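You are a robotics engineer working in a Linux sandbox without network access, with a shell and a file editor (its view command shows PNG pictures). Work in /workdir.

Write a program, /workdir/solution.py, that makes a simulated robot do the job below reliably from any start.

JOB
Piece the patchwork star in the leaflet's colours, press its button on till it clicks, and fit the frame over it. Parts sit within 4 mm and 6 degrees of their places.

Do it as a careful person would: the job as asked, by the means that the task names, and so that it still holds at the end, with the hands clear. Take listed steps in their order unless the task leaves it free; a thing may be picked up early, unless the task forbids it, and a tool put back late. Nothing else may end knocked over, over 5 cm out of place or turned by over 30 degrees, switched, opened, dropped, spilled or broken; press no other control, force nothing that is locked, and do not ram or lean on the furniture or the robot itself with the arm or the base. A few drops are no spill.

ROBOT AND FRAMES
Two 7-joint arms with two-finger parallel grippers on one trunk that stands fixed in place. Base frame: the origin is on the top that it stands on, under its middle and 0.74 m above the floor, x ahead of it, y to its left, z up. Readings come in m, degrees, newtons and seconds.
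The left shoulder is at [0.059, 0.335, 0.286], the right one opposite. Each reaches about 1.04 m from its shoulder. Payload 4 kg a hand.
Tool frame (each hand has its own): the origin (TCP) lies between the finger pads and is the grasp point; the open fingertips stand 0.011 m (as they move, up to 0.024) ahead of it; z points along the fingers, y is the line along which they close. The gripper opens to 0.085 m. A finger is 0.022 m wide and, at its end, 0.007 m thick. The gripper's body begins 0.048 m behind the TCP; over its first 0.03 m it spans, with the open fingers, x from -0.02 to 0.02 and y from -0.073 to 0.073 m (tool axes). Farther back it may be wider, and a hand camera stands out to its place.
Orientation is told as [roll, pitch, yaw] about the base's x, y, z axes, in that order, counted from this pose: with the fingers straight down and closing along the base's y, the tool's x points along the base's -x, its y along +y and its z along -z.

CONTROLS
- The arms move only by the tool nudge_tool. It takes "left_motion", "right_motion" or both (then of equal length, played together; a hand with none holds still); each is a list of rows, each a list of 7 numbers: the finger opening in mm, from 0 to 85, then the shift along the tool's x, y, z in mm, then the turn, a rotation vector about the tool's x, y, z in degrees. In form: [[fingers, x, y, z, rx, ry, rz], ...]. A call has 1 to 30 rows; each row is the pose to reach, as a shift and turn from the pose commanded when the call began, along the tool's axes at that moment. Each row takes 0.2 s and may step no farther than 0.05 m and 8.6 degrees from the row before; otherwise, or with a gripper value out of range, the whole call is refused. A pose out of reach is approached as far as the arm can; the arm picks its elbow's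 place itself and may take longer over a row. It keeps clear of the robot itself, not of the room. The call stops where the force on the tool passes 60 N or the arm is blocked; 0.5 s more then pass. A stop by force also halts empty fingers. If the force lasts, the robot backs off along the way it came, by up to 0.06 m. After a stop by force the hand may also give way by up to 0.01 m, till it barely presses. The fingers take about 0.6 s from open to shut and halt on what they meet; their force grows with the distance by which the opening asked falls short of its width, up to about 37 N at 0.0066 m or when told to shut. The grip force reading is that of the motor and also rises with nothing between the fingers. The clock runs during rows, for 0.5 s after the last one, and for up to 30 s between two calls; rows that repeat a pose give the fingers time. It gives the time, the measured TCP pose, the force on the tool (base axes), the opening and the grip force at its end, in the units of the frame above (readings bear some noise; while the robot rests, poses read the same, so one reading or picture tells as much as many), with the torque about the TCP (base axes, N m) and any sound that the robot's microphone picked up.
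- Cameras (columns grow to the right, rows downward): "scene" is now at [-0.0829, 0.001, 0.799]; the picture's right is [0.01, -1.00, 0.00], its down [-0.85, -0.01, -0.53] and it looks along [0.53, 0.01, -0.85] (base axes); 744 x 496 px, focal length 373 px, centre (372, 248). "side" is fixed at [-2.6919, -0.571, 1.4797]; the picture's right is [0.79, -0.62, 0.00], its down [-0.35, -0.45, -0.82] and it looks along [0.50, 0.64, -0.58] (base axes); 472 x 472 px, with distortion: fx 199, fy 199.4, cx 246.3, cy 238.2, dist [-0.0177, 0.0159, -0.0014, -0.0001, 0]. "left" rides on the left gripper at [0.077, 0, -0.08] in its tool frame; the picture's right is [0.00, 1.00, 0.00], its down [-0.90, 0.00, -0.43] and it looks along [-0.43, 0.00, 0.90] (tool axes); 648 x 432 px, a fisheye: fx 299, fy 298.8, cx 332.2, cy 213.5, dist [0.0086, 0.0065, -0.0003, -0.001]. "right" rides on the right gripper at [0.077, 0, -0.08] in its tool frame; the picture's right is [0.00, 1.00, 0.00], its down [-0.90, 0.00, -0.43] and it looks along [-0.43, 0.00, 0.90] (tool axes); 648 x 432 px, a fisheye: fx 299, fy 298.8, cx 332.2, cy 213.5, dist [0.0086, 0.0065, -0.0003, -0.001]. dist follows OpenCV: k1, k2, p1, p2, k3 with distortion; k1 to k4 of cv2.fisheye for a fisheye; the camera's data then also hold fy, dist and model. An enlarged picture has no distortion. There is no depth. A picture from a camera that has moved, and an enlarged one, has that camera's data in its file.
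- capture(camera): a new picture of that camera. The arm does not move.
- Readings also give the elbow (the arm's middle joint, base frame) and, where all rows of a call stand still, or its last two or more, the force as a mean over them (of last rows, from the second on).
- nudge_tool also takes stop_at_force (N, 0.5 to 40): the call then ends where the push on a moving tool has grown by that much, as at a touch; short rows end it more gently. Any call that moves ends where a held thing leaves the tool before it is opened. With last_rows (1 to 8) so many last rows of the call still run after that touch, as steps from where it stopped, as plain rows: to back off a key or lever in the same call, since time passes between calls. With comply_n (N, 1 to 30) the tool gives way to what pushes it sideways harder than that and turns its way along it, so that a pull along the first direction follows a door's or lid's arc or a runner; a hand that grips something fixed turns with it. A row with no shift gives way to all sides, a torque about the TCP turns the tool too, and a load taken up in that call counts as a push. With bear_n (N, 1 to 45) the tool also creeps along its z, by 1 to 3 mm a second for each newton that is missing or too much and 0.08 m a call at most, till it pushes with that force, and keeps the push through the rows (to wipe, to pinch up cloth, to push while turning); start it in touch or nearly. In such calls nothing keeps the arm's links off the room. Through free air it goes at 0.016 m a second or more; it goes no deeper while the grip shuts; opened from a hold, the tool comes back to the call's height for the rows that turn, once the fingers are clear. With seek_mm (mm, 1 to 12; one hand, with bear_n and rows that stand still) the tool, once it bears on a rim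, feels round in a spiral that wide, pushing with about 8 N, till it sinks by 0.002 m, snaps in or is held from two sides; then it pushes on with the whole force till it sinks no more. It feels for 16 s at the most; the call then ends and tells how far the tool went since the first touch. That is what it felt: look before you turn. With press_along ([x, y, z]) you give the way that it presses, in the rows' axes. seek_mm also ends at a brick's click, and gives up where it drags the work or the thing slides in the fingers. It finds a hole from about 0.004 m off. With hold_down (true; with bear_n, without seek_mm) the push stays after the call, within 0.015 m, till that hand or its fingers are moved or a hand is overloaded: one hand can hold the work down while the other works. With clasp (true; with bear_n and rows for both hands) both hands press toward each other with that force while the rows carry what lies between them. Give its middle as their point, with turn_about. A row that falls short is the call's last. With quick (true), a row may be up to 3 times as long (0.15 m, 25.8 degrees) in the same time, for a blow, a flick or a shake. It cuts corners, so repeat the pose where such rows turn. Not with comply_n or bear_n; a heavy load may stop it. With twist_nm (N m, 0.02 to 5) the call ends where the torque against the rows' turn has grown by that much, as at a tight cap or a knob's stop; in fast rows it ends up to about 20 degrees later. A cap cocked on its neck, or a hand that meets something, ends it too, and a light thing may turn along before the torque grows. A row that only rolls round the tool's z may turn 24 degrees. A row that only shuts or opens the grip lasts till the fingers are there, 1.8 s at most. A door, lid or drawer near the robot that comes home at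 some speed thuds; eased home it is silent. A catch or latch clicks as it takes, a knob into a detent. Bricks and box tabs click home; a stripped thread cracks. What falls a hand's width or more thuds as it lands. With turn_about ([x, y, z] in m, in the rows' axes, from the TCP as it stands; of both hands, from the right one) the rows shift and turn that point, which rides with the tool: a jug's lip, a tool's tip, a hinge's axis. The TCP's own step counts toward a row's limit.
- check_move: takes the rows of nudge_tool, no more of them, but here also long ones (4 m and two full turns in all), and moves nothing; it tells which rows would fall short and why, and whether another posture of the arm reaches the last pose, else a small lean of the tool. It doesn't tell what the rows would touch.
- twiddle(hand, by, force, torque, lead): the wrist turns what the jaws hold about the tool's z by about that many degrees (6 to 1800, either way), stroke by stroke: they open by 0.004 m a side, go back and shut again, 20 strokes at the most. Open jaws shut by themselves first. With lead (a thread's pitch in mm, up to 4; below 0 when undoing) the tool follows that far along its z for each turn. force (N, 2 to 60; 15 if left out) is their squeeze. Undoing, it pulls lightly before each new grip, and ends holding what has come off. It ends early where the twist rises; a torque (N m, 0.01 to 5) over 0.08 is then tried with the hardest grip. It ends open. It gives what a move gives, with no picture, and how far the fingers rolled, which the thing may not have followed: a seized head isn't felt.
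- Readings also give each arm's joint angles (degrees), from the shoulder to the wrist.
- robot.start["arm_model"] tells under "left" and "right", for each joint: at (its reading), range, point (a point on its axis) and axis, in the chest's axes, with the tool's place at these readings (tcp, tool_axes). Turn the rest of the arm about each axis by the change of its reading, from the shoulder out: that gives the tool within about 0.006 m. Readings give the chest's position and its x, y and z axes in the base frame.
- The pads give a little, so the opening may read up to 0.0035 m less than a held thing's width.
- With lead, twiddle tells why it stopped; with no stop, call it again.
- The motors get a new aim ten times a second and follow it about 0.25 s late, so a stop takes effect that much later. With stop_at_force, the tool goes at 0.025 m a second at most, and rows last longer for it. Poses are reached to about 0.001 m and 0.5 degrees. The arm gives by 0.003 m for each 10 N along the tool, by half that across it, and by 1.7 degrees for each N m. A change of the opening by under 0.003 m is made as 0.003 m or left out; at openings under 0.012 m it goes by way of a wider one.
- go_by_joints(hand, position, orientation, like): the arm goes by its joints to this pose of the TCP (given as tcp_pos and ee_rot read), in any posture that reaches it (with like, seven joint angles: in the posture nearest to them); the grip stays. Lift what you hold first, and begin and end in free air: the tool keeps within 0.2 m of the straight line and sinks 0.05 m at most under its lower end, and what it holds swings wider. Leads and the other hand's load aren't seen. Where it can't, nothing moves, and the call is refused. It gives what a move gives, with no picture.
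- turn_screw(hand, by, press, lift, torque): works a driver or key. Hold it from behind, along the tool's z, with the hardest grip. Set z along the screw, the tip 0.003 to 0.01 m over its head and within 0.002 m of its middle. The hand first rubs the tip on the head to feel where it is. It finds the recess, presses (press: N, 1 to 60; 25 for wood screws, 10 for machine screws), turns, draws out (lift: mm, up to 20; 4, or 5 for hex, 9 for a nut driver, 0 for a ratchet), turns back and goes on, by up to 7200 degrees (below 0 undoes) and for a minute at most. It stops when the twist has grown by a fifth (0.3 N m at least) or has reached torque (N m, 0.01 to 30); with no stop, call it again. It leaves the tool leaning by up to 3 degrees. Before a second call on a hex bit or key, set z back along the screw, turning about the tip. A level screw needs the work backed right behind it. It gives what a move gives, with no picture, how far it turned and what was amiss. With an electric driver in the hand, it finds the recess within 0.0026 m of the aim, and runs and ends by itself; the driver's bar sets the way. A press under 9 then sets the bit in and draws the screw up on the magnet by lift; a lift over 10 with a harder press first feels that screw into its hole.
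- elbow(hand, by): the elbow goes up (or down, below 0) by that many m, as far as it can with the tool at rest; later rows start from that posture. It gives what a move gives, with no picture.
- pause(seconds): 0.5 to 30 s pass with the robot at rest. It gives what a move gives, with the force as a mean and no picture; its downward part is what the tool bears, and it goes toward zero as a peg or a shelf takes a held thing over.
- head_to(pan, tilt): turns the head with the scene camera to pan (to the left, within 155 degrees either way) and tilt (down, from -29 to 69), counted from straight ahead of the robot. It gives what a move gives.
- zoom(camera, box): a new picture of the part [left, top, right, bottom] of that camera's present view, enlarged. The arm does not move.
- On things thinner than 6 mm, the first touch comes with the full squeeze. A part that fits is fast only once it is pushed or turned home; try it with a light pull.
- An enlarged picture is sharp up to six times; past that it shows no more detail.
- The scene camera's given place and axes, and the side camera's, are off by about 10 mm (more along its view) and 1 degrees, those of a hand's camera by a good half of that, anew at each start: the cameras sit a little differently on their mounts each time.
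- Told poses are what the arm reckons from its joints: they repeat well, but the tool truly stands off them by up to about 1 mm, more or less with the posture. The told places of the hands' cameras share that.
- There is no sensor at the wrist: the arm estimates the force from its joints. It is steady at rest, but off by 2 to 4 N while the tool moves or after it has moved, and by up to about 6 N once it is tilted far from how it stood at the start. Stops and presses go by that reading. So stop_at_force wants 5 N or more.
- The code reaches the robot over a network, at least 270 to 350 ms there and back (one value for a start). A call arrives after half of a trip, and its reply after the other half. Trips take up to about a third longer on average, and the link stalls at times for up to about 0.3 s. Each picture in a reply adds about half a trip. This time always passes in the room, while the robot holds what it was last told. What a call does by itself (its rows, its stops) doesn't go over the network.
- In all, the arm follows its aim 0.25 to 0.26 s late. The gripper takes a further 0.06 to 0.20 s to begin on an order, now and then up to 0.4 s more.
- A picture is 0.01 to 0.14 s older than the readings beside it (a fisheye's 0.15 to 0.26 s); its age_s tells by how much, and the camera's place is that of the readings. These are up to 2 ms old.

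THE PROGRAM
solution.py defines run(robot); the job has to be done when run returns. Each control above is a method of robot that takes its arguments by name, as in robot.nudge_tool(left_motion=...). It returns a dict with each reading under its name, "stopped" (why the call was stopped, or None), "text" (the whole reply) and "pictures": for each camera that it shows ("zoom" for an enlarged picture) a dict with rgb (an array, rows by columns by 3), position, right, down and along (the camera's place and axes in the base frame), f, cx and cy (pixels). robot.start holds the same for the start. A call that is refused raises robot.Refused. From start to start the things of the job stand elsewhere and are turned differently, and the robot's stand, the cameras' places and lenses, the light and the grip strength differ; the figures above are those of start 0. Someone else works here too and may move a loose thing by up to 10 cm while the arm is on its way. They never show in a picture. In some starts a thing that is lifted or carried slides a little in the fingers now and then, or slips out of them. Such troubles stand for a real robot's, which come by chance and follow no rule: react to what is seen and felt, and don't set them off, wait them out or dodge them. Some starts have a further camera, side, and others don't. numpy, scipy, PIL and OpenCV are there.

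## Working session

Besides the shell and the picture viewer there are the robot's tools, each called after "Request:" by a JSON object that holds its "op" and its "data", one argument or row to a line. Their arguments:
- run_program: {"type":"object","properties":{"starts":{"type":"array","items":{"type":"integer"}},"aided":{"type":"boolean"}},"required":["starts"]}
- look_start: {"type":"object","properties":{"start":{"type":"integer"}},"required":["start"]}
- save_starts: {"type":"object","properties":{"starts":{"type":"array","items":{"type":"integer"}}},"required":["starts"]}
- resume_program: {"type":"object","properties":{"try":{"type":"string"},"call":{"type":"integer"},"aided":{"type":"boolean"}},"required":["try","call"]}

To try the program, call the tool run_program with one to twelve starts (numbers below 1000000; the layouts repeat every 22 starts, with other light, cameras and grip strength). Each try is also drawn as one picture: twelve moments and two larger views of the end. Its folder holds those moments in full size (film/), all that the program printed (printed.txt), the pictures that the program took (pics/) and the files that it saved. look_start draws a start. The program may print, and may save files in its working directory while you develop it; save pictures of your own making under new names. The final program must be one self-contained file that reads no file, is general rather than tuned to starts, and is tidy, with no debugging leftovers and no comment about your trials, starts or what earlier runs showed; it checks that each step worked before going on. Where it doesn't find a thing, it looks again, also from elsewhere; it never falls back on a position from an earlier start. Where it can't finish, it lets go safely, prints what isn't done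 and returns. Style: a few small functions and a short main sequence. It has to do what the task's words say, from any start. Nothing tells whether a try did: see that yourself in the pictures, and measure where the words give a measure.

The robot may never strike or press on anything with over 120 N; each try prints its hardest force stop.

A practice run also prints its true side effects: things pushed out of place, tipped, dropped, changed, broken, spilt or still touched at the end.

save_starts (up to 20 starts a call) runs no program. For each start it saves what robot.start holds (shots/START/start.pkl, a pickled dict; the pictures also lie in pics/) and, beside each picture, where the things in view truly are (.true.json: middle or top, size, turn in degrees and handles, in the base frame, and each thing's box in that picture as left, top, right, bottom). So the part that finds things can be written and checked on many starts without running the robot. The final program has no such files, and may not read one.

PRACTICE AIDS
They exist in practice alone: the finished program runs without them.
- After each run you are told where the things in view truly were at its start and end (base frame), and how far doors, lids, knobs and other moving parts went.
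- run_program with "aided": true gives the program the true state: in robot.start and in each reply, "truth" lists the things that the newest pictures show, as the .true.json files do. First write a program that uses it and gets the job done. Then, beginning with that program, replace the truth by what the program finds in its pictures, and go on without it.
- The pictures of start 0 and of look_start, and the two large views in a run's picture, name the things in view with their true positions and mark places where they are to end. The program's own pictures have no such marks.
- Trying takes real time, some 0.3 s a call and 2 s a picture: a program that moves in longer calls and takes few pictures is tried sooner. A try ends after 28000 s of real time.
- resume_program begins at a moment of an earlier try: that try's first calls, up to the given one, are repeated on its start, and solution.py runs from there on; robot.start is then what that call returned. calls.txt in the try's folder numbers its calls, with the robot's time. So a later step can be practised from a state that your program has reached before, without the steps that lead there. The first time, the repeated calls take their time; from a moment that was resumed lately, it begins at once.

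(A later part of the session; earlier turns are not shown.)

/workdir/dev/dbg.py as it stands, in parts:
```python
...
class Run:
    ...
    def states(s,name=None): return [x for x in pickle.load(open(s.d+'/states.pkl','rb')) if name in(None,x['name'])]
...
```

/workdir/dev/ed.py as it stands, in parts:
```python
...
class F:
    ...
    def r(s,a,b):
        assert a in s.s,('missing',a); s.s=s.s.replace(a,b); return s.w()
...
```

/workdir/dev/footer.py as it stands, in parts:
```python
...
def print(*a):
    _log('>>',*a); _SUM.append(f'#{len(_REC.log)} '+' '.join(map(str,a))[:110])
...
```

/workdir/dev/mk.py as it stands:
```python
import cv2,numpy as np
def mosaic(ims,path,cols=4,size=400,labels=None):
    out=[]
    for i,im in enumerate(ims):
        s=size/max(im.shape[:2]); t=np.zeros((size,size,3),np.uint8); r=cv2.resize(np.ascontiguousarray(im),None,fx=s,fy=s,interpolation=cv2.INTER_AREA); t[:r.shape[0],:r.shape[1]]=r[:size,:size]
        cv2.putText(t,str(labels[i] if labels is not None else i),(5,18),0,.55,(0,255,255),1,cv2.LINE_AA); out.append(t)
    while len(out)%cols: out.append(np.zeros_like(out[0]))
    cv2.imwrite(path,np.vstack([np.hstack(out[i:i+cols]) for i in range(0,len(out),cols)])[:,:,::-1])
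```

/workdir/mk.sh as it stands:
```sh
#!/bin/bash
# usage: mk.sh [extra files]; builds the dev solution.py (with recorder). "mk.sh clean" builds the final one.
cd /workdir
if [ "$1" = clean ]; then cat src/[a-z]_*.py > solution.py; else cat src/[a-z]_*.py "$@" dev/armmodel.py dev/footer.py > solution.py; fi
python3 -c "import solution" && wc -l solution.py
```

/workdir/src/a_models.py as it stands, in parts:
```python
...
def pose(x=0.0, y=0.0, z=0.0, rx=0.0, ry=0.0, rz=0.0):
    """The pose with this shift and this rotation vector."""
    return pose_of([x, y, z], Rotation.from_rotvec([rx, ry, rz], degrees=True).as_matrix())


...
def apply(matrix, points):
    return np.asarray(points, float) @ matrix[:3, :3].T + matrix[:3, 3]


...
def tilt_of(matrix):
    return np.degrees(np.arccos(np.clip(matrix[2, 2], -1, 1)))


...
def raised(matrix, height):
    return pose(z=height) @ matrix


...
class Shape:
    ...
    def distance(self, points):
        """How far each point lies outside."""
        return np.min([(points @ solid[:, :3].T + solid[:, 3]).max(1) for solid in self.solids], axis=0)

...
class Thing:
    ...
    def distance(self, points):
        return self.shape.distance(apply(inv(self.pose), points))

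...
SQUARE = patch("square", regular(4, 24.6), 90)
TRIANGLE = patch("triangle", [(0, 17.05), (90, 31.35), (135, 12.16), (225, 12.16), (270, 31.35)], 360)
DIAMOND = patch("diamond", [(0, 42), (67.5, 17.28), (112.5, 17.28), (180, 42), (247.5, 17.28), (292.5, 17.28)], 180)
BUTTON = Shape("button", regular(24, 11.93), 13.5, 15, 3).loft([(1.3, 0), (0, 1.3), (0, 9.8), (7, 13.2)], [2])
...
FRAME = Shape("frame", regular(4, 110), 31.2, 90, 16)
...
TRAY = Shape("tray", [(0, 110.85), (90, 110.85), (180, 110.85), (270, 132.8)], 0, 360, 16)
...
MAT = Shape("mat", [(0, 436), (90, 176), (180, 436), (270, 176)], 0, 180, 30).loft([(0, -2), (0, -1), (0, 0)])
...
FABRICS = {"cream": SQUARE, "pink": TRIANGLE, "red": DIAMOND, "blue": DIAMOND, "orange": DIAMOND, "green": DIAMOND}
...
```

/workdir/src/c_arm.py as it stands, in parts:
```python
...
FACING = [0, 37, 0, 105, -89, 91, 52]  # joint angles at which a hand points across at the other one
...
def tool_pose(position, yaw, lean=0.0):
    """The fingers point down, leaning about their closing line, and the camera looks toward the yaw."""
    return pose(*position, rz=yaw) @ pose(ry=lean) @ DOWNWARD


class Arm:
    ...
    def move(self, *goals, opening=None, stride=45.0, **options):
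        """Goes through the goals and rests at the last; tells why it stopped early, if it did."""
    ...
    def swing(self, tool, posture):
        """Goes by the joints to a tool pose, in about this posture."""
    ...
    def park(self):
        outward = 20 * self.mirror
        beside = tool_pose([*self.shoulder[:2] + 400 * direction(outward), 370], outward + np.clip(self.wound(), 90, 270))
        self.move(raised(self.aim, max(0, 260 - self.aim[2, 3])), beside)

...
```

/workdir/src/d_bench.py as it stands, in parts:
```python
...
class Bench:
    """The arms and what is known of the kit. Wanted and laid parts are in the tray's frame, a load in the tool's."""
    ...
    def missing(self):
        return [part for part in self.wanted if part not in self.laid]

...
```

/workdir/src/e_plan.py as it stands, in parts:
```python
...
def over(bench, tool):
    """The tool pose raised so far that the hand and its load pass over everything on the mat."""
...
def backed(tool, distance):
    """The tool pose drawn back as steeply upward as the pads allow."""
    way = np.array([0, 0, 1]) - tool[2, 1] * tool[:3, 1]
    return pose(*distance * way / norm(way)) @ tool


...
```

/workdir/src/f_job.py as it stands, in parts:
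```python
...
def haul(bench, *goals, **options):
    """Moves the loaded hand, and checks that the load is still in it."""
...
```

```bash
cd /workdir; ./show 020/5 245 262 q | grep -v check_patches | cut -c1-240; ./show 020/5 334 341 q | cut -c1-240; ./show 020/2 459 462 q | cut -c1-200; cat runs/020_start5/printed.txt | head -20
```

```text
#245 t454.9 l n4 g85 [255.2 -63.2 193.7] [0.1 10.0 134.7] F [-1.1 0.3 -1.9] gap 85.1 q [57 19 -11 107 10 45 -29] OFF [0.1 -0.1 0.2][-0.0 0.1 -0.1]
#247 t457.1 l n5 g85 [383.1 63.8 193.4] [0.2 10.0 134.7] F [-3.2 -1.4 -1.4] gap 85.1 q [31 16 -8 111 1 42 4] OFF [0.1 0.2 -0.1][-0.1 0.1 -0.1]
#249 t459.2 l n4 g85 [256.8 63.7 193.7] [0.0 10.1 134.6] F [-1.7 -1.0 -1.5] gap 85.1 q [43 5 -12 125 4 39 -13] OFF [0.2 0.5 0.2][-0.0 -0.1 -0.1]
#250 fit examine orange diamond s=0.73 [344.2 -20.2 29.6] yaw 111.6 tilt 180.0 d [-0.0 -0.3 1.2 -0.9 -1.6 0.1]
   -> ('[344.2 -20.2 19.6]', 180)
#251 t467.8 l n6 g85 [432.6 133.5 188.5] [0.2 10.0 134.7] F [-3.2 -0.1 0.1] gap 85.1 q [20 17 -5 111 -2 42 21] OFF [0.4 0.4 -0.2][-0.1 0.1 -0.1]
#252 == install orange diamond
#252 == bring orange diamond
#253 t471.4 l n6 g50 [343.1 -19.4 93.8] [-0.2 4.1 133.8] F [-2.9 0.7 0.1] gap 50.4 q [48 32 -3 107 4 36 -8] OFF [0.1 -0.4 -0.1][0.0 -0.2 -0.3]
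#254 t473.0 l n2 g50 [342.7 -19.7 65.1] [-0.2 4.1 134.3] F [-2.5 -0.4 0.2] gap 50.4 q [49 35 -3 108 4 31 -9] OFF [-0.3 -0.7 0.4][0.0 -0.2 0.2]
#255 t475.2 l n7 g50 [343.0 -18.9 44.7] [-0.2 4.0 134.3] F [-2.8 -0.3 1.3] gap 50.4 q [49 38 -2 109 4 28 -9] OFF [0.0 0.1 -0.0][0.1 -0.1 0.2]
#256 t477.3 l n2 g26 [343.1 -19.0 45.1] [-0.1 4.1 134.3] F [-2.7 -0.2 1.4] gap 34.4 q [49 37 -2 109 4 28 -9] OFF [0.1 -0.0 0.4][-0.1 -0.1 0.1]
#257 t481.9 l n18 g26 [436.4 472.6 369.0] [0.0 -0.2 -154.6] F [-3.3 0.5 0.9] gap 34.4 q [2 12 31 81 -6 87 2] OFF [1.3 0.7 -1.0][-0.1 0.2 -0.1]
>> Trouble: it found no way there; nothing moved
#257 == let_go
#258 t487.6 l n29 g26 [446.0 179.0 167.3] [-8.3 -28.8 121.6] F [-4.1 1.7 3.0] gap 34.4 q [38 38 6 86 15 78 21] stops so far: 1 stopped in row 22 (left hand): the arm was blocked (hand on something outside); the commanded pose i OFF [0.0 0.0
#259 t489.0 l n2 g42 [446.4 183.0 167.8] [-8.5 -29.0 122.2] F [-4.6 2.4 1.9] gap 42.4 q [38 38 6 86 16 78 20] stops so far: 1 OFF [0.4 4.0 0.5][0.3 -0.0 0.5]
#260 t490.4 l n3 g42 [444.1 181.6 225.3] [-8.5 -28.9 122.2] F [-3.5 1.9 0.4] gap 42.4 q [38 34 6 82 16 86 22] stops so far: 1 OFF [0.9 4.1 0.6][0.2 -0.1 0.5]
#261 t492.6 l n7 g85 [433.2 136.8 269.3] [-0.4 9.8 135.3] F [-3.1 -0.2 -1.5] gap 85.1 q [28 11 3 102 -4 57 22] stops so far: 1 OFF [0.9 3.8 0.6][0.4 -0.1 0.6]
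#262 fit find_tray  whole s=0.37 [468.8 85.7 20.9] yaw 44.5 tilt 0.0 d [-7.4 2.6 0.0 0.0 0.0 -0.2]
#262 fit tray_in wooden tray s=0.64 [496.6 57.6 20.9] yaw 44.5 tilt 0.0 d [0.1 -1.6 0.0 0.0 0.0 -0.5]
#262 == survey
#334 fit measure_tray wooden tray s=0.60 [496.9 57.2 20.9] yaw 44.6 tilt 0.0 d [-0.1 -0.3 0.0 0.0 0.0 0.0]
#334 == install pink triangle
#334 == install orange diamond
#334 == bring orange diamond
#335 t649.0 l n4 g50 [436.0 224.8 93.9] [0.8 -3.5 132.0] F [-2.7 -1.0 -0.1] gap 49.9 q [7 31 -12 110 10 42 21] stops so far: 2, the hardest at 81 N OFF [-0.2 0.3 -0.3][-0.1 -0.2 -0.2]
#336 t650.7 l n2 g50 [436.0 224.5 64.2] [1.0 -3.8 132.0] F [-3.1 0.7 1.6] gap 49.9 q [8 34 -11 111 12 38 20] stops so far: 2, the hardest at 81 N OFF [-0.2 -0.0 -0.3][-0.1 0.1 -0.2]
#337 t652.7 l n6 g50 [435.8 224.2 44.3] [1.0 -3.8 132.0] F [-3.8 -0.3 1.6] gap 49.9 q [9 37 -10 112 12 35 19] stops so far: 2, the hardest at 81 N OFF [-0.1 -0.1 -0.2][-0.1 0.1 -0.2]
#338 t654.8 l n2 g26 [435.6 224.2 44.3] [1.0 -3.8 132.0] F [-3.7 -0.3 1.7] gap 34.4 q [9 37 -10 112 12 35 19] stops so far: 2, the hardest at 81 N OFF [-0.3 -0.1 -0.2][-0.0 0.1 -0.2]
#339 t658.2 l n13 g26 [434.5 471.8 370.6] [0.1 -0.1 168.7] F [-2.4 -0.6 -1.4] gap 34.4 q [-19 12 1 81 0 87 32] stops so far: 2, the hardest at 81 N OFF [-0.6 -0.1 0.6][-0.1 0.1 0.1]
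>> Trouble: it found no way there; nothing moved
#339 == let_go
#340 t665.7 l n30 g26 [414.0 -92.7 154.4] [0.0 45.2 22.6] F [-1.8 1.3 3.2] gap 34.4 q [15 67 -47 52 1 89 111] stops so far: 2, the hardest at 81 N OFF [0.3 -0.2 -1.4][-0.1 0.2 0.1]
#341 t667.0 l n3 g26 [414.1 -92.5 102.3] [-0.1 45.1 22.6] F [-3.6 1.0 3.6] gap 34.4 q [14 71 -46 54 3 84 113] stops so far: 2, the hardest at 81 N OFF [0.4 -0.0 -0.5][-0.1 0.1 0.2]
#459 t980.6 l n16 g16 [434.4 472.6 369.1] [0.1 0.0 168.6] F [0.9 -3.3 1.2] gap 25.6 q [-54 17 -46 80 12 87 20] OFF [-0.3 0.5 -0.9][-0.1 0.0 -0.1]
#460 t987.2 go_bl n1 g0 [507.9 23.8 375.3] [90.1 -44.8 179.9] F [0.1 2.0 1.5] gap 25.6 q [-7 37 -10 104 -86 84 6]
#461 t988.6 r n3 g85 [432.7 -470.9 370.2] [0.0 0.0 116.7] F [1.1 -0.1 0.0] gap 85.1 q [-8 11 16 82 -3 86 -38] OFF [0.3 0.0 0.2][0.0 0.0 0.2]
#462 t996.3 go_br n1 g0 [507.4 -58.6 375.8] [-90.0 44.8 179.9] F [3.0 -0.4 1.0] gap 85.1 q [-31 44 -40 103 -72 68 92]
#27 DROP cream square
#222 DROP orange diamond
#257 it found no way there; nothing moved
#290 stopped in row 3 (left hand): the force on the tool passed its limit at 81 N (the readings are from a
#339 it found no way there; nothing moved
#377 a orange diamond is not to be seen
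#417 stopped in row 2 (left hand): the arm was blocked (hand on something outside); the commanded pose is 
#434 stopped in row 2 (left hand): the arm was blocked (hand on something outside); the commanded pose is 
#450 stopped in row 2 (left hand): the arm was blocked (hand on something outside); the commanded pose is 
#504 a green diamond is not to be seen
#508 Not done: orange diamond, green diamond, red diamond, blue diamond, orange diamond, green diamond, brass butto {'let_go': 10, 'hunt': 11, 'examine': 22, 'slide': 6} | real 2006 cpu 272
```

```bash
cd /workdir && ./show 020/1 130 165 | grep -v check_patches | cut -c1-200
```

```text
#130 t241.9 l n4 g85 [557.1 211.0 185.6] [0.1 9.9 135.0] F [1.4 1.8 0.4] gap 84.7 OFF [0.6 -0.7 -0.0][0.0 0.1 0.0]
#131 t243.7 l n4 g85 [514.4 127.3 185.5] [0.1 10.0 135.0] F [0.4 0.7 -2.3] gap 84.7 OFF [0.5 0.3 -0.1][-0.1 0.0 0.0]
#133 t246.1 l n5 g85 [642.3 254.6 185.8] [0.0 10.1 134.8] F [-0.6 0.5 -0.3] gap 84.7 OFF [1.1 0.4 0.2][-0.1 -0.1 -0.2]
#135 t248.2 l n4 g85 [515.2 253.5 185.3] [-0.1 10.1 134.8] F [0.2 -0.8 -0.1] gap 84.7 OFF [0.3 0.2 -0.3][-0.0 -0.2 -0.1]
#136 fit examine pink triangle s=0.67 [611.1 155.7 31.7] yaw -131.6 tilt 89.6 d [-1.5 1.9 -0.4 -0.5 -4.3 -1.1]
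   -> ('[603.4 162.1 31.8]', 90)
#137 t255.8 l n5 g85 [433.9 132.2 188.4] [-0.2 10.1 134.8] F [1.7 2.0 -0.5] gap 84.7 OFF [0.0 0.2 -0.8][0.1 -0.2 -0.1]
#138 == install pink triangle
#138 == bring pink triangle
#139 t261.1 l n14 g36 [605.0 162.6 94.9] [-0.3 -1.8 -129.9] F [-0.5 1.4 -0.7] gap 36.4 OFF [1.0 0.1 -0.1][0.0 -0.1 0.0]
#140 t263.0 l n2 g36 [604.7 162.6 72.3] [-0.3 -1.8 -130.0] F [0.8 1.6 -1.7] gap 36.4 OFF [0.7 0.1 0.3][0.0 -0.1 -0.1]
#141 t265.2 l n7 g36 [604.0 162.4 51.6] [-0.4 -1.8 -130.0] F [-0.4 2.6 -0.7] gap 36.4 OFF [0.0 -0.2 -0.4][0.1 -0.0 -0.1]
#142 t267.3 l n2 g12 [604.2 162.3 52.0] [-0.3 -1.8 -130.0] F [-0.5 2.6 -0.4] gap 20.4 OFF [0.2 -0.2 0.1][0.0 -0.1 -0.0]
#143 t271.7 l n18 g12 [269.8 16.0 140.7] [-44.9 0.0 169.8] F [3.6 1.7 -2.6] gap 20.4 OFF [-0.4 0.1 0.5][-0.1 0.0 -0.2]
#144 t273.1 l n3 g12 [270.0 16.3 86.7] [-44.9 0.0 169.9] F [3.7 1.1 -1.1] gap 20.4 OFF [-0.2 0.4 -0.5][-0.1 0.0 -0.1]
#145 t276.9 l n15 g12 [270.2 16.0 46.3] [-44.9 0.0 169.9] F [1.8 2.0 0.8] gap 20.4 OFF [0.0 0.1 0.6][-0.1 0.0 -0.1]
#146 t278.3 l n2 g28 [270.2 15.9 46.5] [-44.9 0.0 169.9] F [1.8 2.0 1.1] gap 28.9 OFF [0.0 0.0 0.8][-0.1 0.0 -0.1]
#147 t279.7 l n3 g28 [266.8 -1.3 107.0] [-44.9 0.1 169.9] F [2.6 1.0 -2.7] gap 28.9 OFF [-0.3 0.2 0.9][-0.1 -0.1 -0.1]
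#148 t282.5 l n9 g85 [227.6 66.8 183.0] [0.1 10.0 134.9] F [2.5 1.1 -1.2] gap 85.3 OFF [-0.1 -0.0 0.1][-0.1 0.1 -0.1]
#149 fit measure pink triangle s=0.33 [268.0 57.2 9.4] yaw -90.0 tilt 0.0 d [-2.5 2.3 0.0 0.0 0.0 -0.0]
#149 == examine pink triangle
#150 t284.5 l n2 g85 [227.7 67.1 173.8] [0.1 9.9 134.9] F [1.2 0.2 -0.3] gap 85.3 OFF [0.0 0.3 0.2][0.0 0.1 -0.1]
#151 t286.1 l n4 g85 [184.7 -17.9 174.1] [0.0 9.9 134.9] F [1.1 2.8 -2.2] gap 85.3 OFF [-0.1 -0.3 0.4][0.1 0.0 -0.0]
#153 t288.4 l n5 g85 [312.2 110.4 174.1] [0.2 9.9 134.9] F [-0.5 -0.1 -1.6] gap 85.3 OFF [-0.1 0.9 0.4][-0.1 0.2 -0.1]
#155 t290.5 l n4 g85 [186.1 109.0 174.4] [0.0 10.0 134.9] F [0.7 1.4 -1.3] gap 85.3 OFF [0.1 0.3 0.7][-0.0 -0.0 -0.0]
#156 fit examine pink triangle s=0.64 [266.6 26.6 26.6] yaw 92.7 tilt 89.4 d [-1.5 -4.2 -0.3 -0.1 -1.4 12.5]
   -> ('[267.1 36.6 26.7]', 89)
#156 == bring pink triangle
#157 t299.3 l n7 g36 [266.6 36.3 94.7] [-0.5 1.9 177.1] F [1.3 1.4 -0.8] gap 35.7 OFF [0.2 0.1 0.3][-0.1 0.0 -0.0]
#158 t301.2 l n2 g36 [265.8 36.1 66.9] [-0.5 1.9 177.0] F [0.0 1.4 0.8] gap 35.7 OFF [-0.6 -0.1 -0.0][-0.1 0.0 -0.1]
#159 t303.2 l n6 g36 [266.9 36.5 47.5] [-0.5 1.9 177.0] F [-0.1 2.3 1.2] gap 35.7 OFF [0.4 0.1 0.6][-0.1 0.0 -0.1]
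#160 t305.3 l n2 g12 [266.9 36.5 47.6] [-0.5 1.9 177.0] F [-0.1 2.2 1.0] gap 20.1 OFF [0.3 0.1 0.5][-0.1 0.0 -0.1]
#161 t308.3 l n11 g12 [270.6 15.4 138.3] [-45.2 -0.1 177.9] F [1.3 3.8 -0.7] gap 20.1 OFF [-0.6 -0.4 0.7][0.2 0.1 -0.1]
#162 t309.7 l n3 g12 [270.9 15.8 84.5] [-45.2 -0.1 177.9] F [2.7 0.3 0.8] gap 20.1 OFF [-0.3 0.0 -0.1][0.2 0.1 -0.1]
#163 t313.5 l n15 g12 [271.2 15.9 43.9] [-45.2 -0.1 177.9] F [2.4 1.9 -1.2] gap 20.1 OFF [0.0 0.1 -0.2][0.2 0.1 -0.1]
#164 t314.9 l n2 g28 [271.2 15.6 44.2] [-45.2 -0.1 177.9] F [2.5 2.1 -0.6] gap 28.9 OFF [0.0 -0.2 0.1][0.2 0.1 -0.1]
#165 t316.4 l n3 g28 [270.7 -2.5 106.7] [-45.1 -0.1 177.9] F [-0.9 2.1 -2.6] gap 28.9 OFF [0.1 -0.6 0.6][0.1 0.1 -0.1]
```

```bash
cd /workdir && cat > dev/x7.py <<'EOF'


def run(robot):
    bench = Bench(robot); arm = bench.arms[0]; arm.opening = 26
    arm.move(raised(arm.aim, 200))
    def attempt(tag, tool, like=FACING):
        back = arm.aim, arm.joints
        try:
            arm.swing(tool, like); _b.print(tag, 'ok', np.round(arm.joints))
            arm.swing(*back)
        except (Trouble, robot.Refused) as e:
            _b.print(tag, type(e).__name__, str(e)[:300])
    def facing(z=376, x=509, turn=45, back=23):
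        return pose(x, 0, z, rx=-90) @ tool_pose([0, 0, back], 180 + turn)
    attempt('from lift', facing())
    arm.move(tool_pose([480, 150, 330], 170))
    attempt('from middle', facing())
    attempt('from middle, no twist', facing(turn=0))
    attempt('from middle, -45', facing(turn=-45))
    attempt('from middle, high', facing(z=470))
    arm.park()
    attempt('from park', facing())
    attempt('from park, no twist', facing(turn=0))
    attempt('from park, high', facing(z=470))
    robot.capture(camera='scene')
EOF
./mk.sh dev/x7.py; sed -n 254,259p runs/020_start5/calls.txt | cut -c1-150
```

```text
1438 solution.py
254 473.0 s nudge_tool
255 475.2 s nudge_tool
256 477.3 s nudge_tool
257 481.9 s nudge_tool
258 487.6 s nudge_tool
259 489.0 s nudge_tool
```

Request:
{"op": "resume_program", "data": {
  "try": "020_start5",
  "call": 256
}}

```text
start 5: the program ran to its end; ended at 558 s after 23 calls; force stops 0; side effects: star diamond is still touched; picture: runs/021_start5/film.png
truly, at the start (base frame, m): cream square patch middle [0.127, -0.12, 0.019], turned 45.0 degrees; cream square patch middle [0.184, -0.064, 0.019], turned 45.0 degrees; cream square patch middle [0.24, -0.007, 0.019], turned 45.0 degrees; cream square patch middle [0.297, 0.049, 0.019], turned 45.0 degrees; pink triangle patch middle [0.715, 0.104, 0.019], turned 45.0 degrees; pink triangle patch middle [0.763, 0.152, 0.019], turned 45.0 degrees; pink triangle patch middle [0.811, 0.2, 0.019], turned 45.0 degrees; pink triangle patch middle [0.859, 0.248, 0.019], turned 45.0 degrees; red diamond patch middle [0.35, -0.227, 0.019], turned 135.0 degrees; blue diamond patch middle [0.209, -0.187, 0.019], turned 135.0 degrees; orange diamond patch middle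 [0.361, -0.035, 0.019], turned 135.0 degrees; green diamond patch middle [0.401, -0.176, 0.019], turned 135.0 degrees; red diamond patch middle [0.31, -0.086, 0.019], turned 135.0 degrees; blue diamond patch middle [0.452, -0.125, 0.019], turned 135.0 degrees; orange diamond patch middle [0.299, -0.278, 0.019], turned 135.0 degrees; green diamond patch middle [0.26, -0.136, 0.019], turned 135.0 degrees
truly, at the end (base frame, m): cream square patch middle [0.563, 0.089, 0.031], turned 135.0 degrees; cream square patch middle [0.478, 0.003, 0.031], turned 46.0 degrees; cream square patch middle [0.393, 0.09, 0.031], turned 45.0 degrees; cream square patch middle [0.477, 0.174, 0.031], turned -45.0 degrees; pink triangle patch middle [0.525, 0.136, 0.031], turned 45.0 degrees; pink triangle patch middle [0.428, 0.135, 0.031], turned 135.0 degrees; pink triangle patch middle [0.43, 0.042, 0.031], turned -136.0 degrees; pink triangle patch middle [0.525, 0.041, 0.031], turned -45.0 degrees; red diamond patch middle [0.35, -0.227, 0.019], turned 135.0 degrees; blue diamond patch middle [0.209, -0.187, 0.019], turned 135.0 degrees; orange diamond patch middle [0.509, -0.003, 0.374], turned 176.0 degrees; green diamond patch middle [0.401, -0.176, 0.019], turned 135.0 degrees; red diamond patch middle [0.494, 0.131, 0.031], turned -113.0 degrees; blue diamond patch middle [0.458, 0.131, 0.031], turned 111.0 degrees; orange diamond patch middle [0.299, -0.278, 0.019], turned 135.0 degrees; green diamond patch middle [0.26, -0.136, 0.019], turned 135.0 degrees
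from lift ok [ -7.  38. -10. 104. -87.  85.   6.]
from middle ok [ -7.  38. -10. 104. -87.  85.   6.]
from middle, no twist ok [ -2.  37.  -2. 105. -89.  89.  52.]
from middle, -45 ok [-27.  45. -42. 104. -76.  65.  94.]
from middle, -45 Refused it found no way there; nothing moved
from middle, high ok [ -9.  29. -12.  99. -86.  85.  -8.]
from park ok [ -7.  38. -10. 104. -86.  85.   6.]
from park Refused it found no way there; nothing moved
from park, no twist ok [ -2.  37.  -2. 104. -89.  90.  52.]
from park, high ok [ -7.  28. -10.  98. -87.  86.  -8.]
 {} | real 98 cpu 1
```

```bash
cd /workdir
cat dev/ed.py; cd dev && python3 - <<'EOF'
from ed import F
F('c').r('FACING = [0, 37, 0, 105, -89, 91, 52]','FACING = [0, 26, 0, 97, -89, 90, 35]').r('4 + 0.4 * norm(self.force)','max(5, 1 + norm(self.force))')
F('d').r('''    grid = apply(bench.mat.pose, np.mgrid[-500:501:5, -220:221:5, 22:23].reshape(3, -1).T)
''','''    steps = np.mgrid[-500:501:5, -220:221:5, 20:41:20].reshape(3, -1).T
    grid = apply(bench.mat.pose, steps)
''').r('''    signs[bench.mat.distance(grid - [0, 0, 22]) > 1] *= 0.2
''','''    signs[MAT.distance(steps * [1, 1, 0]) > 1] *= 0.2
''').r('f"a {part} is not to be seen"','f"one {part} is not to be seen"')
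F('e').r('max(135 - tilt_of(hold), 0)','max(128 - tilt_of(hold), 0)')
F('f').r('''    start, end = (raised(over(bench, tool), extra) for tool in ends)
    if haul(bench, start, end, stride=30):
''','''    start, end = (raised(over(bench, tool), extra) for tool in ends)
    if haul(bench, higher(start, bench.arm.aim), end, stride=30):
''').r('''    clear = backed(arm.aim, 25)
    arm.move(clear, max(clear, over(bench, clear), key=lambda tool: tool[2, 3]))
''','''    clear = backed(arm.aim, 25 if tilt_of(arm.aim) > 145 else 50)
    arm.move(clear, higher(clear, over(bench, clear)), stride=25)
''').r('[450, 0, 90]','[450, 0, 215]').r('''    for depth in range(6, 31, 4):
        if bench.arm.move(raised(tool, -depth), stride=2) or bench.arm.clicked:
''','''    for depth in range(6, 43, 3):
        if bench.arm.move(raised(tool, -depth), stride=2) or bench.arm.clicked or bench.arm.force[2] > 50:
''').r('''            if place.colour in FABRICS and bench.missing()[0].colour not in FABRICS:
''','''            if place.colour in FABRICS and not any(part.colour in FABRICS for part in bench.missing()):
''')
F('a').r('''def apart(first''','''def higher(first, second):
    return first if first[2, 3] > second[2, 3] else second


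def apart(first''')
EOF
cd ..; grep -h -B3 "snap" runs/01[578]_*/log.txt runs/020_*/log.txt | grep -B1 snap | grep -o "F \[[^]]*\]\|snap" | tr '\n' ' '
```

```text
import glob
class F:
    def __init__(s,k): s.p=glob.glob(f'/workdir/src/{k}_*.py')[0] if len(k)==1 else '/workdir/'+k; s.s=open(s.p).read()
    def r(s,a,b):
        assert a in s.s,('missing',a); s.s=s.s.replace(a,b); return s.w()
    def cut(s,a,b,new=''):
        i=s.s.index(a); j=s.s.index(b,i+1) if b else len(s.s); s.s=s.s[:i]+new+s.s[j:]; return s.w()
    def w(s): open(s.p,'w').write(s.s); return s
F [-4.0 3.0 21.8] F [0.6 -0.1 10.9] F [-7.5 4.3 28.0] snap F [0.4 0.2 13.8] F [-1.7 1.5 14.3] F [0.4 -0.5 7.0] F [-3.5 3.1 20.9] snap F [0.4 -0.4 10.2] F [-6.0 3.2 23.7] F [0.5 -0.9 10.7] F [-7.5 3.4 29.6] snap F [0.1 -0.8 13.7] F [-3.0 2.5 15.6] F [0.8 -0.0 6.6] F [-4.4 3.6 20.9] snap F [0.8 0.4 9.6] F [-7.1 5.0 22.6] F [0.7 -0.5 10.7] F [-8.2 5.0 27.8] snap F [0.5 -0.3 13.7] F [-1.8 0.9 12.6] F [0.6 -0.5 6.9] F [-3.1 1.5 16.7] snap F [0.6 -0.1 9.6] F [-4.1 1.4 13.7] F [0.4 -0.3 6.6] F [-5.9 3.7 20.9] snap F [0.4 -0.2 9.4] F [-3.2 0.8 14.4] F [0.9 -0.3 7.3] F [-6.2 1.4 19.8] snap F [0.6 -0.2 10.4] F [-6.1 -2.6 21.7] F [0.6 1.0 11.0] F [-8.0 -2.4 26.2] snap F [0.5 0.6 13.9] F [-5.1 1.0 24.8] F [0.6 -0.5 10.7] F [-6.9 3.4 31.1] snap F [0.4 -0.2 13.8] F [-5.7 3.7 22.5] F [0.7 -0.2 11.6] F [-7.4 4.8 28.5] snap F [0.6 0.1 14.7] 
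```

```bash
cd /workdir && cat > dev/res.py <<'EOF'
# usage: ./py res.py 020/1 call  -> dev/xr.py restores the Bench as known at the last state up to that call
from dbg import *
import base64
r=Run(sys.argv[1].replace('/','_start')); st=[s for s in r.states() if s['n']<=int(sys.argv[2])][-1]
print(st['n'],st['name'],len(st['laid']),st['load'] and st['load'][:2], [(s['n'],s['name']) for s in r.states() if s['name'] in('let_go','survey')])
open('/workdir/dev/xr.py','w').write(f'''

import pickle as _pk, base64 as _b64
_ST = _pk.loads(_b64.b64decode({base64.b64encode(pickle.dumps(st))!r}))
_Bench0 = Bench
class Bench(_Bench0):
    def __init__(b, robot):
        _Bench0.__init__(b, robot); st = _ST
        SH = {{s.name: s for s in (SQUARE, TRIANGLE, DIAMOND, BUTTON, FRAME)}}; T = lambda t: Thing(SH[t[0]], t[2], t[1])
        b.tray = Thing(TRAY, st['tray'], 'wooden'); b.wanted = list(map(T, st['wanted'])); b.laid = [b.wanted[i] for i in st['laid']]
        b.loose = list(map(T, st['loose'])); b.mat = Thing(MAT, st['mat'], 'mat'); b.arm = b.arms[st['arm'] == 'right']
        for a, d in zip(b.arms, st['arms']): a.mount, a.calibrated = d['mount'], d['calibrated']
''')
EOF
cat > dev/xstop.py <<'EOF'


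_install0 = install; _N0 = []
def install(bench, place):
    _N0.append(len(bench.laid))
    if len(bench.laid) >= _N0[0] + 2: raise RuntimeError('enough')
    return _install0(bench, place)
EOF
./py res.py 020/1 120; ./py res.py 020/5 226;  ./mk.sh dev/xr.py dev/xstop.py
```

```text
119 survey 5 None [(12, 'survey'), (115, 'let_go'), (119, 'survey'), (282, 'let_go'), (286, 'survey'), (449, 'let_go'), (453, 'survey'), (616, 'let_go'), (620, 'survey'), (783, 'let_go'), (787, 'survey'), (950, 'let_go'), (954, 'survey'), (1117, 'let_go'), (1121, 'survey'), (1284, 'let_go'), (1288, 'survey'), (1451, 'let_go'), (1455, 'survey'), (1618, 'let_go')]
226 survey 10 None [(12, 'survey'), (27, 'let_go'), (31, 'survey'), (222, 'let_go'), (226, 'survey'), (257, 'let_go'), (262, 'survey'), (290, 'let_go'), (294, 'survey'), (339, 'let_go'), (346, 'survey'), (377, 'let_go'), (381, 'survey'), (417, 'let_go'), (422, 'survey'), (434, 'let_go'), (438, 'survey'), (450, 'let_go'), (455, 'survey'), (504, 'let_go')]
1437 solution.py
```

Request:
{"op": "resume_program", "data": {
  "try": "020_start5",
  "call": 225
}}

```text
start 5: the program ran to its end; ended at 601 s after 86 calls; force stops 0; side effects: none; picture: runs/022_start5/film.png
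truly, at the start (base frame, m): cream square patch middle [0.127, -0.12, 0.019], turned 45.0 degrees; cream square patch middle [0.184, -0.064, 0.019], turned 45.0 degrees; cream square patch middle [0.24, -0.007, 0.019], turned 45.0 degrees; cream square patch middle [0.297, 0.049, 0.019], turned 45.0 degrees; pink triangle patch middle [0.715, 0.104, 0.019], turned 45.0 degrees; pink triangle patch middle [0.763, 0.152, 0.019], turned 45.0 degrees; pink triangle patch middle [0.811, 0.2, 0.019], turned 45.0 degrees; pink triangle patch middle [0.859, 0.248, 0.019], turned 45.0 degrees; red diamond patch middle [0.35, -0.227, 0.019], turned 135.0 degrees; blue diamond patch middle [0.209, -0.187, 0.019], turned 135.0 degrees; orange diamond patch middle [0.361, -0.035, 0.019], turned 135.0 degrees; green diamond patch middle [0.401, -0.176, 0.019], turned 135.0 degrees; red diamond patch middle [0.31, -0.086, 0.019], turned 135.0 degrees; blue diamond patch middle [0.452, -0.125, 0.019], turned 135.0 degrees; orange diamond patch middle [0.299, -0.278, 0.019], turned 135.0 degrees; green diamond patch middle [0.26, -0.136, 0.019], turned 135.0 degrees
truly, at the end (base frame, m): cream square patch middle [0.563, 0.089, 0.031], turned 135.0 degrees; cream square patch middle [0.478, 0.003, 0.031], turned 46.0 degrees; cream square patch middle [0.392, 0.088, 0.031], turned 45.0 degrees; cream square patch middle [0.477, 0.174, 0.031], turned -45.0 degrees; pink triangle patch middle [0.525, 0.136, 0.031], turned 45.0 degrees; pink triangle patch middle [0.428, 0.137, 0.031], turned 135.0 degrees; pink triangle patch middle [0.43, 0.041, 0.031], turned -135.0 degrees; pink triangle patch middle [0.525, 0.041, 0.031], turned -45.0 degrees; red diamond patch middle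 [0.35, -0.227, 0.019], turned 135.0 degrees; blue diamond patch middle [0.209, -0.187, 0.019], turned 135.0 degrees; orange diamond patch middle [0.433, 0.107, 0.031], turned 158.0 degrees; green diamond patch middle [0.436, 0.071, 0.031], turned -158.0 degrees; red diamond patch middle [0.494, 0.131, 0.031], turned -113.0 degrees; blue diamond patch middle [0.458, 0.132, 0.031], turned 112.0 degrees; orange diamond patch middle [0.299, -0.278, 0.019], turned 135.0 degrees; green diamond patch middle [0.26, -0.136, 0.019], turned 135.0 degrees
CRASH g(f'#{len(_REC.log)} == {name}',*[x for x in a if isinstance(x,(Thing,str))][:1]); r=f(bench,*a)
                                                                                            ~^^^^^^^^^^
  File "solution.py", line 1365, in install
    if len(bench.laid) >= _N0[0] + 2: raise RuntimeError('enough')
                                      ^^^^^^^^^^^^^^^^^^^^^^^^^^^^
RuntimeError: enough
 {'hunt': 1, 'examine': 2} | real 200 cpu 43
```

```bash
cd /workdir; ./show 022/5 28 58 | grep -v check_patches | cut -c1-130; ./py res.py 020/1 120 >/dev/null;  ./mk.sh dev/xr.py dev/xstop.py
```

```text
#28 t467.9 l n4 g85 [256.3 62.8 194.1] [0.1 10.0 134.6] F [-1.6 0.4 0.0] gap 85.1 OFF [-0.2 -0.1 0.7][-0.1 0.0 -0.2]
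#29 fit examine orange diamond s=0.73 [344.2 -20.1 30.0] yaw 111.7 tilt 179.6 d [-0.3 0.1 0.5 -2.4 -0.6 0.7]
   -> ('[344.2 -20.1 20.1]', 180)
#30 t477.0 l n6 g85 [432.6 133.6 188.7] [0.2 9.8 134.7] F [-3.5 -1.2 0.0] gap 85.1 OFF [0.3 -0.0 -0.0][0.0 0.3 -0.1]
#31 == install orange diamond
#31 == bring orange diamond
#32 t481.0 l n6 g50 [343.0 -19.3 93.8] [0.3 4.0 134.5] F [-2.7 0.6 -0.4] gap 50.4 OFF [-0.3 -0.6 -0.2][-0.1 -0.3 0.3]
#33 t482.7 l n2 g50 [343.5 -18.5 65.5] [0.4 3.5 134.0] F [-1.3 0.7 -1.3] gap 50.4 OFF [0.2 0.2 0.3][0.2 0.2 -0.2]
#34 t484.9 l n7 g50 [343.1 -19.1 45.2] [0.4 3.5 134.0] F [-1.5 1.7 0.2] gap 50.4 OFF [-0.1 -0.3 0.0][0.2 0.2 -0.2]
#35 t487.0 l n2 g26 [342.9 -19.2 45.1] [0.7 3.8 134.3] F [-1.9 1.6 -0.4] gap 34.4 OFF [-0.2 -0.3 -0.1][-0.3 0.1 0.1]
#36 t491.6 l n18 g26 [434.2 473.5 368.4] [0.3 -0.2 -154.4] F [-2.0 0.7 0.2] gap 34.4 OFF [-0.9 1.6 -1.6][-0.4 0.1 0.2]
#37 t496.6 go_bl n1 g0 [511.2 23.3 501.0] [90.1 -44.9 179.8] F [-3.4 -7.3 -0.7] gap 34.4
#38 t498.0 r n3 g85 [439.8 -470.9 369.9] [-0.2 0.3 70.0] F [2.4 2.3 -0.4] gap 85.1 OFF [0.2 0.0 -0.1][-0.4 -0.1 0.0]
#39 t502.5 go_br n1 g0 [511.6 -67.1 501.2] [-89.7 -45.0 179.9] F [4.9 -2.2 -6.9] gap 85.1
#40 t504.1 r n2 g50 [511.6 -67.1 501.0] [-89.7 -45.0 179.9] F [4.9 -2.3 -7.0] gap 49.9 OFF [0.0 0.0 -0.2][-0.0 -0.0 0.0]
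#41 t507.3 r n12 g50 [511.5 -26.1 500.7] [-89.7 -45.0 179.9] F [5.6 -1.6 -6.8] gap 49.9 OFF [-0.0 1.0 -0.3][-0.0 -0.0 0.0]
#42 t509.2 r n2 g26 [511.6 -26.4 500.7] [-89.7 -45.0 179.9] F [5.5 -1.5 -6.4] gap 34.4 OFF [0.1 0.7 -0.3][-0.0 -0.0 -0.0]
#43 t510.8 l n2 g50 [511.2 23.5 500.7] [90.0 -44.9 179.8] F [-3.4 -7.2 -0.5] gap 50.4 OFF [0.0 0.2 -0.3][0.1 -0.0 -0.1]
#44 t512.2 l n3 g50 [511.6 83.9 500.6] [90.0 -44.9 179.9] F [-4.0 -7.4 0.4] gap 50.4 OFF [0.3 0.6 -0.3][0.1 -0.0 0.0]
#45 t517.1 go_bl n1 g0 [434.9 472.1 370.5] [0.1 0.2 -154.6] F [-2.9 -0.7 -0.2] gap 50.4
#46 t522.4 go_br n1 g0 [439.9 -471.0 370.0] [0.2 0.1 69.9] F [1.6 3.8 0.5] gap 34.4
#47 t527.4 r n19 g26 [385.1 -74.3 97.6] [0.1 -4.1 112.6] F [2.1 2.8 -1.0] gap 34.4 OFF [-0.1 0.3 0.1][0.1 -0.2 0.2]
#48 t528.6 r n2 g26 [385.4 -74.8 85.3] [0.1 -4.1 112.5] F [1.1 2.7 0.8] gap 34.4 OFF [0.2 -0.2 -0.0][0.1 -0.2 0.1]
#49 t532.4 r n15 g26 [384.9 -74.2 43.7] [0.1 -4.1 112.5] F [-0.6 3.1 1.8] gap 34.4 OFF [-0.3 0.4 -0.1][0.1 -0.2 0.1]
#50 t533.8 r n2 g42 [385.0 -74.4 44.0] [0.1 -4.1 112.6] F [0.1 2.4 1.1] gap 42.4 OFF [-0.2 0.2 0.2][0.1 -0.2 0.2]
#51 t535.4 r n4 g42 [385.8 -74.5 94.1] [0.0 -4.1 112.5] F [0.9 1.1 -0.6] gap 42.4 OFF [0.4 0.1 0.1][0.1 -0.2 0.1]
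#52 fit measure orange diamond s=0.53 [379.0 -63.6 8.9] yaw 134.8 tilt 0.0 d [-0.6 1.6 0.0 0.0 0.0 -0.2]
#52 == bring orange diamond
#53 t538.9 r n7 g85 [431.4 133.5 248.6] [0.0 10.1 134.9] F [0.3 2.6 0.2] gap 85.1 OFF [-1.3 0.3 -0.1][-0.1 -0.1 0.1]
#54 fit find_mount hand fingers s=0.87 [427.6 137.8 260.6] yaw -45.2 tilt 170.1 d [-13.6 0.2 5.5 -0.2 -0.1 0.0]
#55 t542.5 r n2 g85 [432.5 133.2 248.6] [0.0 10.1 134.9] F [0.0 2.7 2.0] gap 85.1 OFF [-0.2 0.0 -0.1][-0.1 -0.1 0.1]
#56 fit tray_in wooden tray s=0.61 [477.7 89.4 21.3] yaw 44.9 tilt 0.0 d [-1.7 -0.8 0.4 0.0 0.0 -0.1]
#57 t550.6 r n26 g85 [521.7 45.2 249.5] [0.3 10.0 -44.9] F [1.7 1.8 -1.1] gap 85.1 OFF [0.3 -0.4 0.4][0.2 -0.2 0.2]
#58 fit tray_in wooden tray s=0.60 [477.9 89.3 21.4] yaw 44.9 tilt 0.0 d [-0.7 1.8 0.2 0.0 0.0 -0.1]
mount right [3.4 0.0 12.3] [ 0.14 -0.18 -0.11] tray [477.8 89.3 21.5]
1437 solution.py
```

Request:
{"op": "resume_program", "data": {
  "try": "020_start1",
  "call": 155
}}

```text
start 1: the program ran to its end; ended at 2321 s after 918 calls; force stops 0; side effects: none; picture: runs/023_start1/film.png
truly, at the start (base frame, m): cream square patch middle [0.127, -0.12, 0.019], turned 45.0 degrees; cream square patch middle [0.184, -0.064, 0.019], turned 45.0 degrees; cream square patch middle [0.24, -0.007, 0.019], turned 45.0 degrees; cream square patch middle [0.297, 0.049, 0.019], turned 45.0 degrees; pink triangle patch middle [0.715, 0.104, 0.019], turned 45.0 degrees; pink triangle patch middle [0.763, 0.152, 0.019], turned 45.0 degrees; pink triangle patch middle [0.811, 0.2, 0.019], turned 45.0 degrees; pink triangle patch middle [0.859, 0.248, 0.019], turned 45.0 degrees; red diamond patch middle [0.35, -0.227, 0.019], turned 135.0 degrees; blue diamond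 patch middle [0.209, -0.187, 0.019], turned 135.0 degrees; orange diamond patch middle [0.361, -0.035, 0.019], turned 135.0 degrees; green diamond patch middle [0.401, -0.176, 0.019], turned 135.0 degrees; red diamond patch middle [0.31, -0.086, 0.019], turned 135.0 degrees; blue diamond patch middle [0.452, -0.125, 0.019], turned 135.0 degrees; orange diamond patch middle [0.299, -0.278, 0.019], turned 135.0 degrees; green diamond patch middle [0.26, -0.136, 0.019], turned 135.0 degrees
truly, at the end (base frame, m): cream square patch middle [0.564, 0.089, 0.031], turned 136.0 degrees; cream square patch middle [0.48, 0.003, 0.031], turned 45.0 degrees; cream square patch middle [0.394, 0.089, 0.031], turned 45.0 degrees; cream square patch middle [0.48, 0.173, 0.031], turned 45.0 degrees; pink triangle patch middle [0.527, 0.136, 0.031], turned 45.0 degrees; pink triangle patch middle [0.432, 0.137, 0.031], turned 135.0 degrees; pink triangle patch middle [0.433, 0.041, 0.031], turned -133.0 degrees; pink triangle patch middle [0.86, 0.248, 0.019], turned 45.0 degrees; red diamond patch middle [0.35, -0.227, 0.019], turned 135.0 degrees; blue diamond patch middle [0.209, -0.187, 0.019], turned 135.0 degrees; orange diamond patch middle [0.362, -0.035, 0.019], turned 135.0 degrees; green diamond patch middle [0.401, -0.176, 0.019], turned 135.0 degrees; red diamond patch middle [0.311, -0.086, 0.019], turned 135.0 degrees; blue diamond patch middle [0.452, -0.125, 0.019], turned 135.0 degrees; orange diamond patch middle [0.299, -0.278, 0.019], turned 135.0 degrees; green diamond patch middle [0.26, -0.136, 0.019], turned 135.0 degrees
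#168 the pink triangle will not sit in its place
#335 the pink triangle will not sit in its place
#502 the pink triangle will not sit in its place
#669 the pink triangle will not sit in its place
#836 the pink triangle will not sit in its place
CRASH g(f'#{len(_REC.log)} == {name}',*[x for x in a if isinstance(x,(Thing,str))][:1]); r=f(bench,*a)
                                                                                            ~^^^^^^^^^^
  File "solution.py", line 1365, in install
    if len(bench.laid) >= _N0[0] + 2: raise RuntimeError('enough')
                                      ^^^^^^^^^^^^^^^^^^^^^^^^^^^^
RuntimeError: enough
 {'hunt': 6, 'examine': 46, 'let_go': 5, 'slide': 3} | real 2242 cpu 492
```

```bash
cd /workdir; ./show 023/1 20 62 | grep -v "check_patches\|g85" | cut -c1-140; ./show 023/1 | grep -- "->" | cut -c1-60 | tr '\n' ' ' | cut -c1-2200
```

```text
#22 fit examine pink triangle s=0.61 [266.6 26.6 27.3] yaw 136.2 tilt 89.2 d [-1.3 4.5 -0.8 -1.2 -0.4 -6.2]
   -> ('[267.4 36.5 27.1]', 90)
#24 == install pink triangle
#24 == bring pink triangle
#25 t356.8 l n20 g36 [267.5 36.7 94.5] [0.5 2.1 -2.9] F [2.7 2.1 -0.1] gap 35.7 OFF [-0.7 0.5 0.2][0.1 -0.0 -0.2]
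#26 t358.7 l n2 g36 [268.0 36.4 66.6] [0.5 2.1 -2.8] F [0.7 2.0 0.6] gap 35.7 OFF [-0.2 0.2 -0.7][0.1 -0.0 -0.1]
#27 t360.7 l n6 g36 [268.6 36.4 47.2] [0.5 2.1 -2.8] F [2.3 0.5 0.6] gap 35.7 OFF [0.4 0.0 -0.1][0.1 -0.0 -0.1]
#28 t362.8 l n2 g12 [268.5 36.3 47.2] [0.5 2.1 -2.8] F [2.2 0.7 0.7] gap 20.1 OFF [0.2 -0.1 -0.0][0.1 -0.0 -0.1]
#29 t367.6 l n20 g12 [279.6 21.5 134.6] [52.0 -0.1 92.0] F [-0.5 2.3 -1.6] gap 20.1 OFF [0.3 -0.1 0.1][0.1 0.0 -0.0]
#30 t369.1 l n3 g12 [279.1 21.7 81.4] [51.9 -0.1 92.0] F [-1.1 1.6 1.1] gap 20.1 OFF [-0.2 0.1 -0.1][0.1 -0.1 -0.0]
#31 t372.9 l n15 g12 [279.2 21.3 41.4] [51.9 -0.1 92.0] F [0.6 1.4 -0.6] gap 20.1 OFF [-0.1 -0.3 -0.1][0.1 -0.1 -0.0]
#32 t374.3 l n2 g28 [279.3 21.3 41.5] [51.9 -0.1 92.0] F [0.5 1.3 -0.4] gap 28.9 OFF [-0.0 -0.3 -0.0][0.1 -0.1 -0.0]
#33 t376.2 l n6 g28 [318.7 23.1 106.5] [51.9 -0.1 92.0] F [1.4 2.0 -2.8] gap 28.9 OFF [0.0 0.2 0.3][0.1 -0.1 -0.0]
#35 fit measure pink triangle s=0.33 [227.8 22.0 9.4] yaw -0.2 tilt 0.0 d [-2.3 1.5 0.0 0.0 0.0 -0.2]
#35 == examine pink triangle
#42 fit examine pink triangle s=0.62 [258.6 20.2 26.7] yaw 152.6 tilt 89.6 d [0.3 -1.2 0.0 -0.9 0.3 0.0]
   -> ('[248.5 20.2 26.6]', 89)
#42 == bring pink triangle
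#43 t396.8 l n8 g36 [248.8 20.6 93.8] [0.5 1.7 89.9] F [-1.1 1.3 -1.9] gap 36.4 OFF [-0.1 -0.1 -0.5][-0.1 -0.1 0.0]
#44 t398.6 l n2 g36 [248.8 20.8 66.6] [0.6 1.6 89.9] F [0.0 1.5 0.0] gap 36.4 OFF [-0.1 0.1 -0.2][0.0 0.0 0.0]
#45 t400.6 l n6 g36 [248.9 20.6 46.8] [0.6 1.6 89.9] F [0.0 0.2 0.2] gap 36.4 OFF [0.2 -0.1 -0.0][0.0 0.0 0.0]
#46 t402.7 l n2 g12 [248.9 20.5 46.9] [0.6 1.7 89.9] F [-0.3 0.1 0.2] gap 20.1 OFF [0.1 -0.2 0.1][-0.1 0.0 0.0]
#47 t405.9 l n12 g12 [280.0 21.7 135.1] [52.0 0.2 91.9] F [1.2 3.5 1.2] gap 20.1 OFF [0.7 0.1 0.6][-0.2 -0.0 -0.1]
#48 t407.3 l n3 g12 [278.9 21.8 81.2] [51.9 0.1 91.9] F [1.3 1.2 0.6] gap 20.1 OFF [-0.4 0.2 -0.3][-0.1 -0.1 -0.1]
#49 t411.1 l n15 g12 [279.3 21.1 42.0] [51.9 0.1 92.0] F [1.0 2.4 1.8] gap 20.1 OFF [-0.0 -0.5 0.5][-0.1 -0.1 0.0]
#50 t412.5 l n2 g28 [279.3 21.1 42.0] [51.9 0.1 92.0] F [0.8 2.4 1.9] gap 28.9 OFF [-0.0 -0.5 0.5][-0.1 -0.1 0.0]
#51 t414.5 l n6 g28 [319.3 22.6 106.7] [51.9 0.1 92.0] F [0.0 1.8 -1.7] gap 28.9 OFF [0.6 -0.3 0.5][-0.1 -0.1 0.0]
#53 fit measure pink triangle s=0.33 [228.5 22.8 9.4] yaw 0.0 tilt 0.0 d [-2.9 1.1 0.0 0.0 0.0 0.0]
#53 == examine pink triangle
#60 fit examine pink triangle s=0.54 [259.1 20.9 26.5] yaw 147.3 tilt 89.2 d [4.1 -0.3 0.3 -0.1 0.5 -0.8]
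   -> ('[249.3 20.7 27.0]', 90)
#60 == bring pink triangle
#61 t435.5 l n8 g36 [249.6 17.8 94.7] [-0.1 -5.6 90.8] F [1.1 1.5 -1.1] gap 36.0 OFF [0.4 -0.9 0.1][-0.0 0.1 -0.1]
#62 t437.4 l n2 g36 [248.8 18.8 67.6] [-0.1 -5.6 90.9] F [1.5 0.9 -0.4] gap 36.0 OFF [-0.4 0.1 0.5][-0.0 0.1 -0.0]
   -> ('[267.4 36.5 27.1]', 90)    -> ('[248.5 20.2 26.6]', 89)    -> ('[249.3 20.7 27.0]', 90)    -> ('[248.1 20.8 27.5]', 90)    -> ('[246.8 21.1 26.9]', 90)    -> ('[248.8 20.9 27.3]', 90)    -> ('[247.2 21.3 26.8]', 89)    -> ('[249.5 20.3 27.5]', 89)    -> ('[247.2 20.9 27.6]', 90)    -> ('[247.1 20.4 27.1]', 90)    -> ('[294.4 41.3 26.7]', 90)    -> ('[295.2 40.2 26.4]', 89)    -> ('[295.8 41.8 26.9]', 89)    -> ('[294.3 41.4 27.3]', 90)    -> ('[295.1 41.5 27.4]', 89)    -> ('[294.5 41.8 26.9]', 89)    -> ('[294.9 40.8 27.1]', 90)    -> ('[294.7 41.1 26.9]', 89)    -> ('[294.8 40.8 27.3]', 90)    -> ('[236.9 10.0 26.7]', 89)    -> ('[237.3 9.8 27.2]', 89)    -> ('[237.3 10.9 27.5]', 89)    -> ('[237.0 9.4 27.1]', 89)    -> ('[237.3 10.5 26.5]', 89)    -> ('[237.1 9.2 27.0]', 89)    -> ('[237.5 9.1 27.0]', 89)    -> ('[302.4 52.7 27.7]', 89)    -> ('[302.0 52.6 26.9]', 89)    -> ('[296.9 40.2 26.8]', 90)    -> ('[296.2 42.0 27.1]', 90)    -> ('[295.6 43.4 26.7]', 89)    -> ('[296.8 41.5 26.6]', 90)    -> ('[296.8 41.9 27.5]', 89)    -> ('[296.1 42.8 27.7]', 89)    -> ('[295.7 42.0 26.9]', 89)    -> ('[295.7 42.4 26.7]', 90)    -> ('[295.8 42.6 27.2]', 89)    -> ('[294.8 40.3 27.2]', 89)    -> ('[295.2 41.2 27.0]', 89)    -> ('[295.9 40.8 27.1]', 90)    -> ('[294.2 41.2 27.0]', 89)    -> ('[294.3 41.3 27.4]', 89)    -> ('[294.7 42.3 27.3]', 89)    -> ('[294.8 42.3 27.2]', 89)    -> ('[294.9 42.1 27.2]', 89)    -> ('[295.0 42.3 27.6]', 90) 
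```

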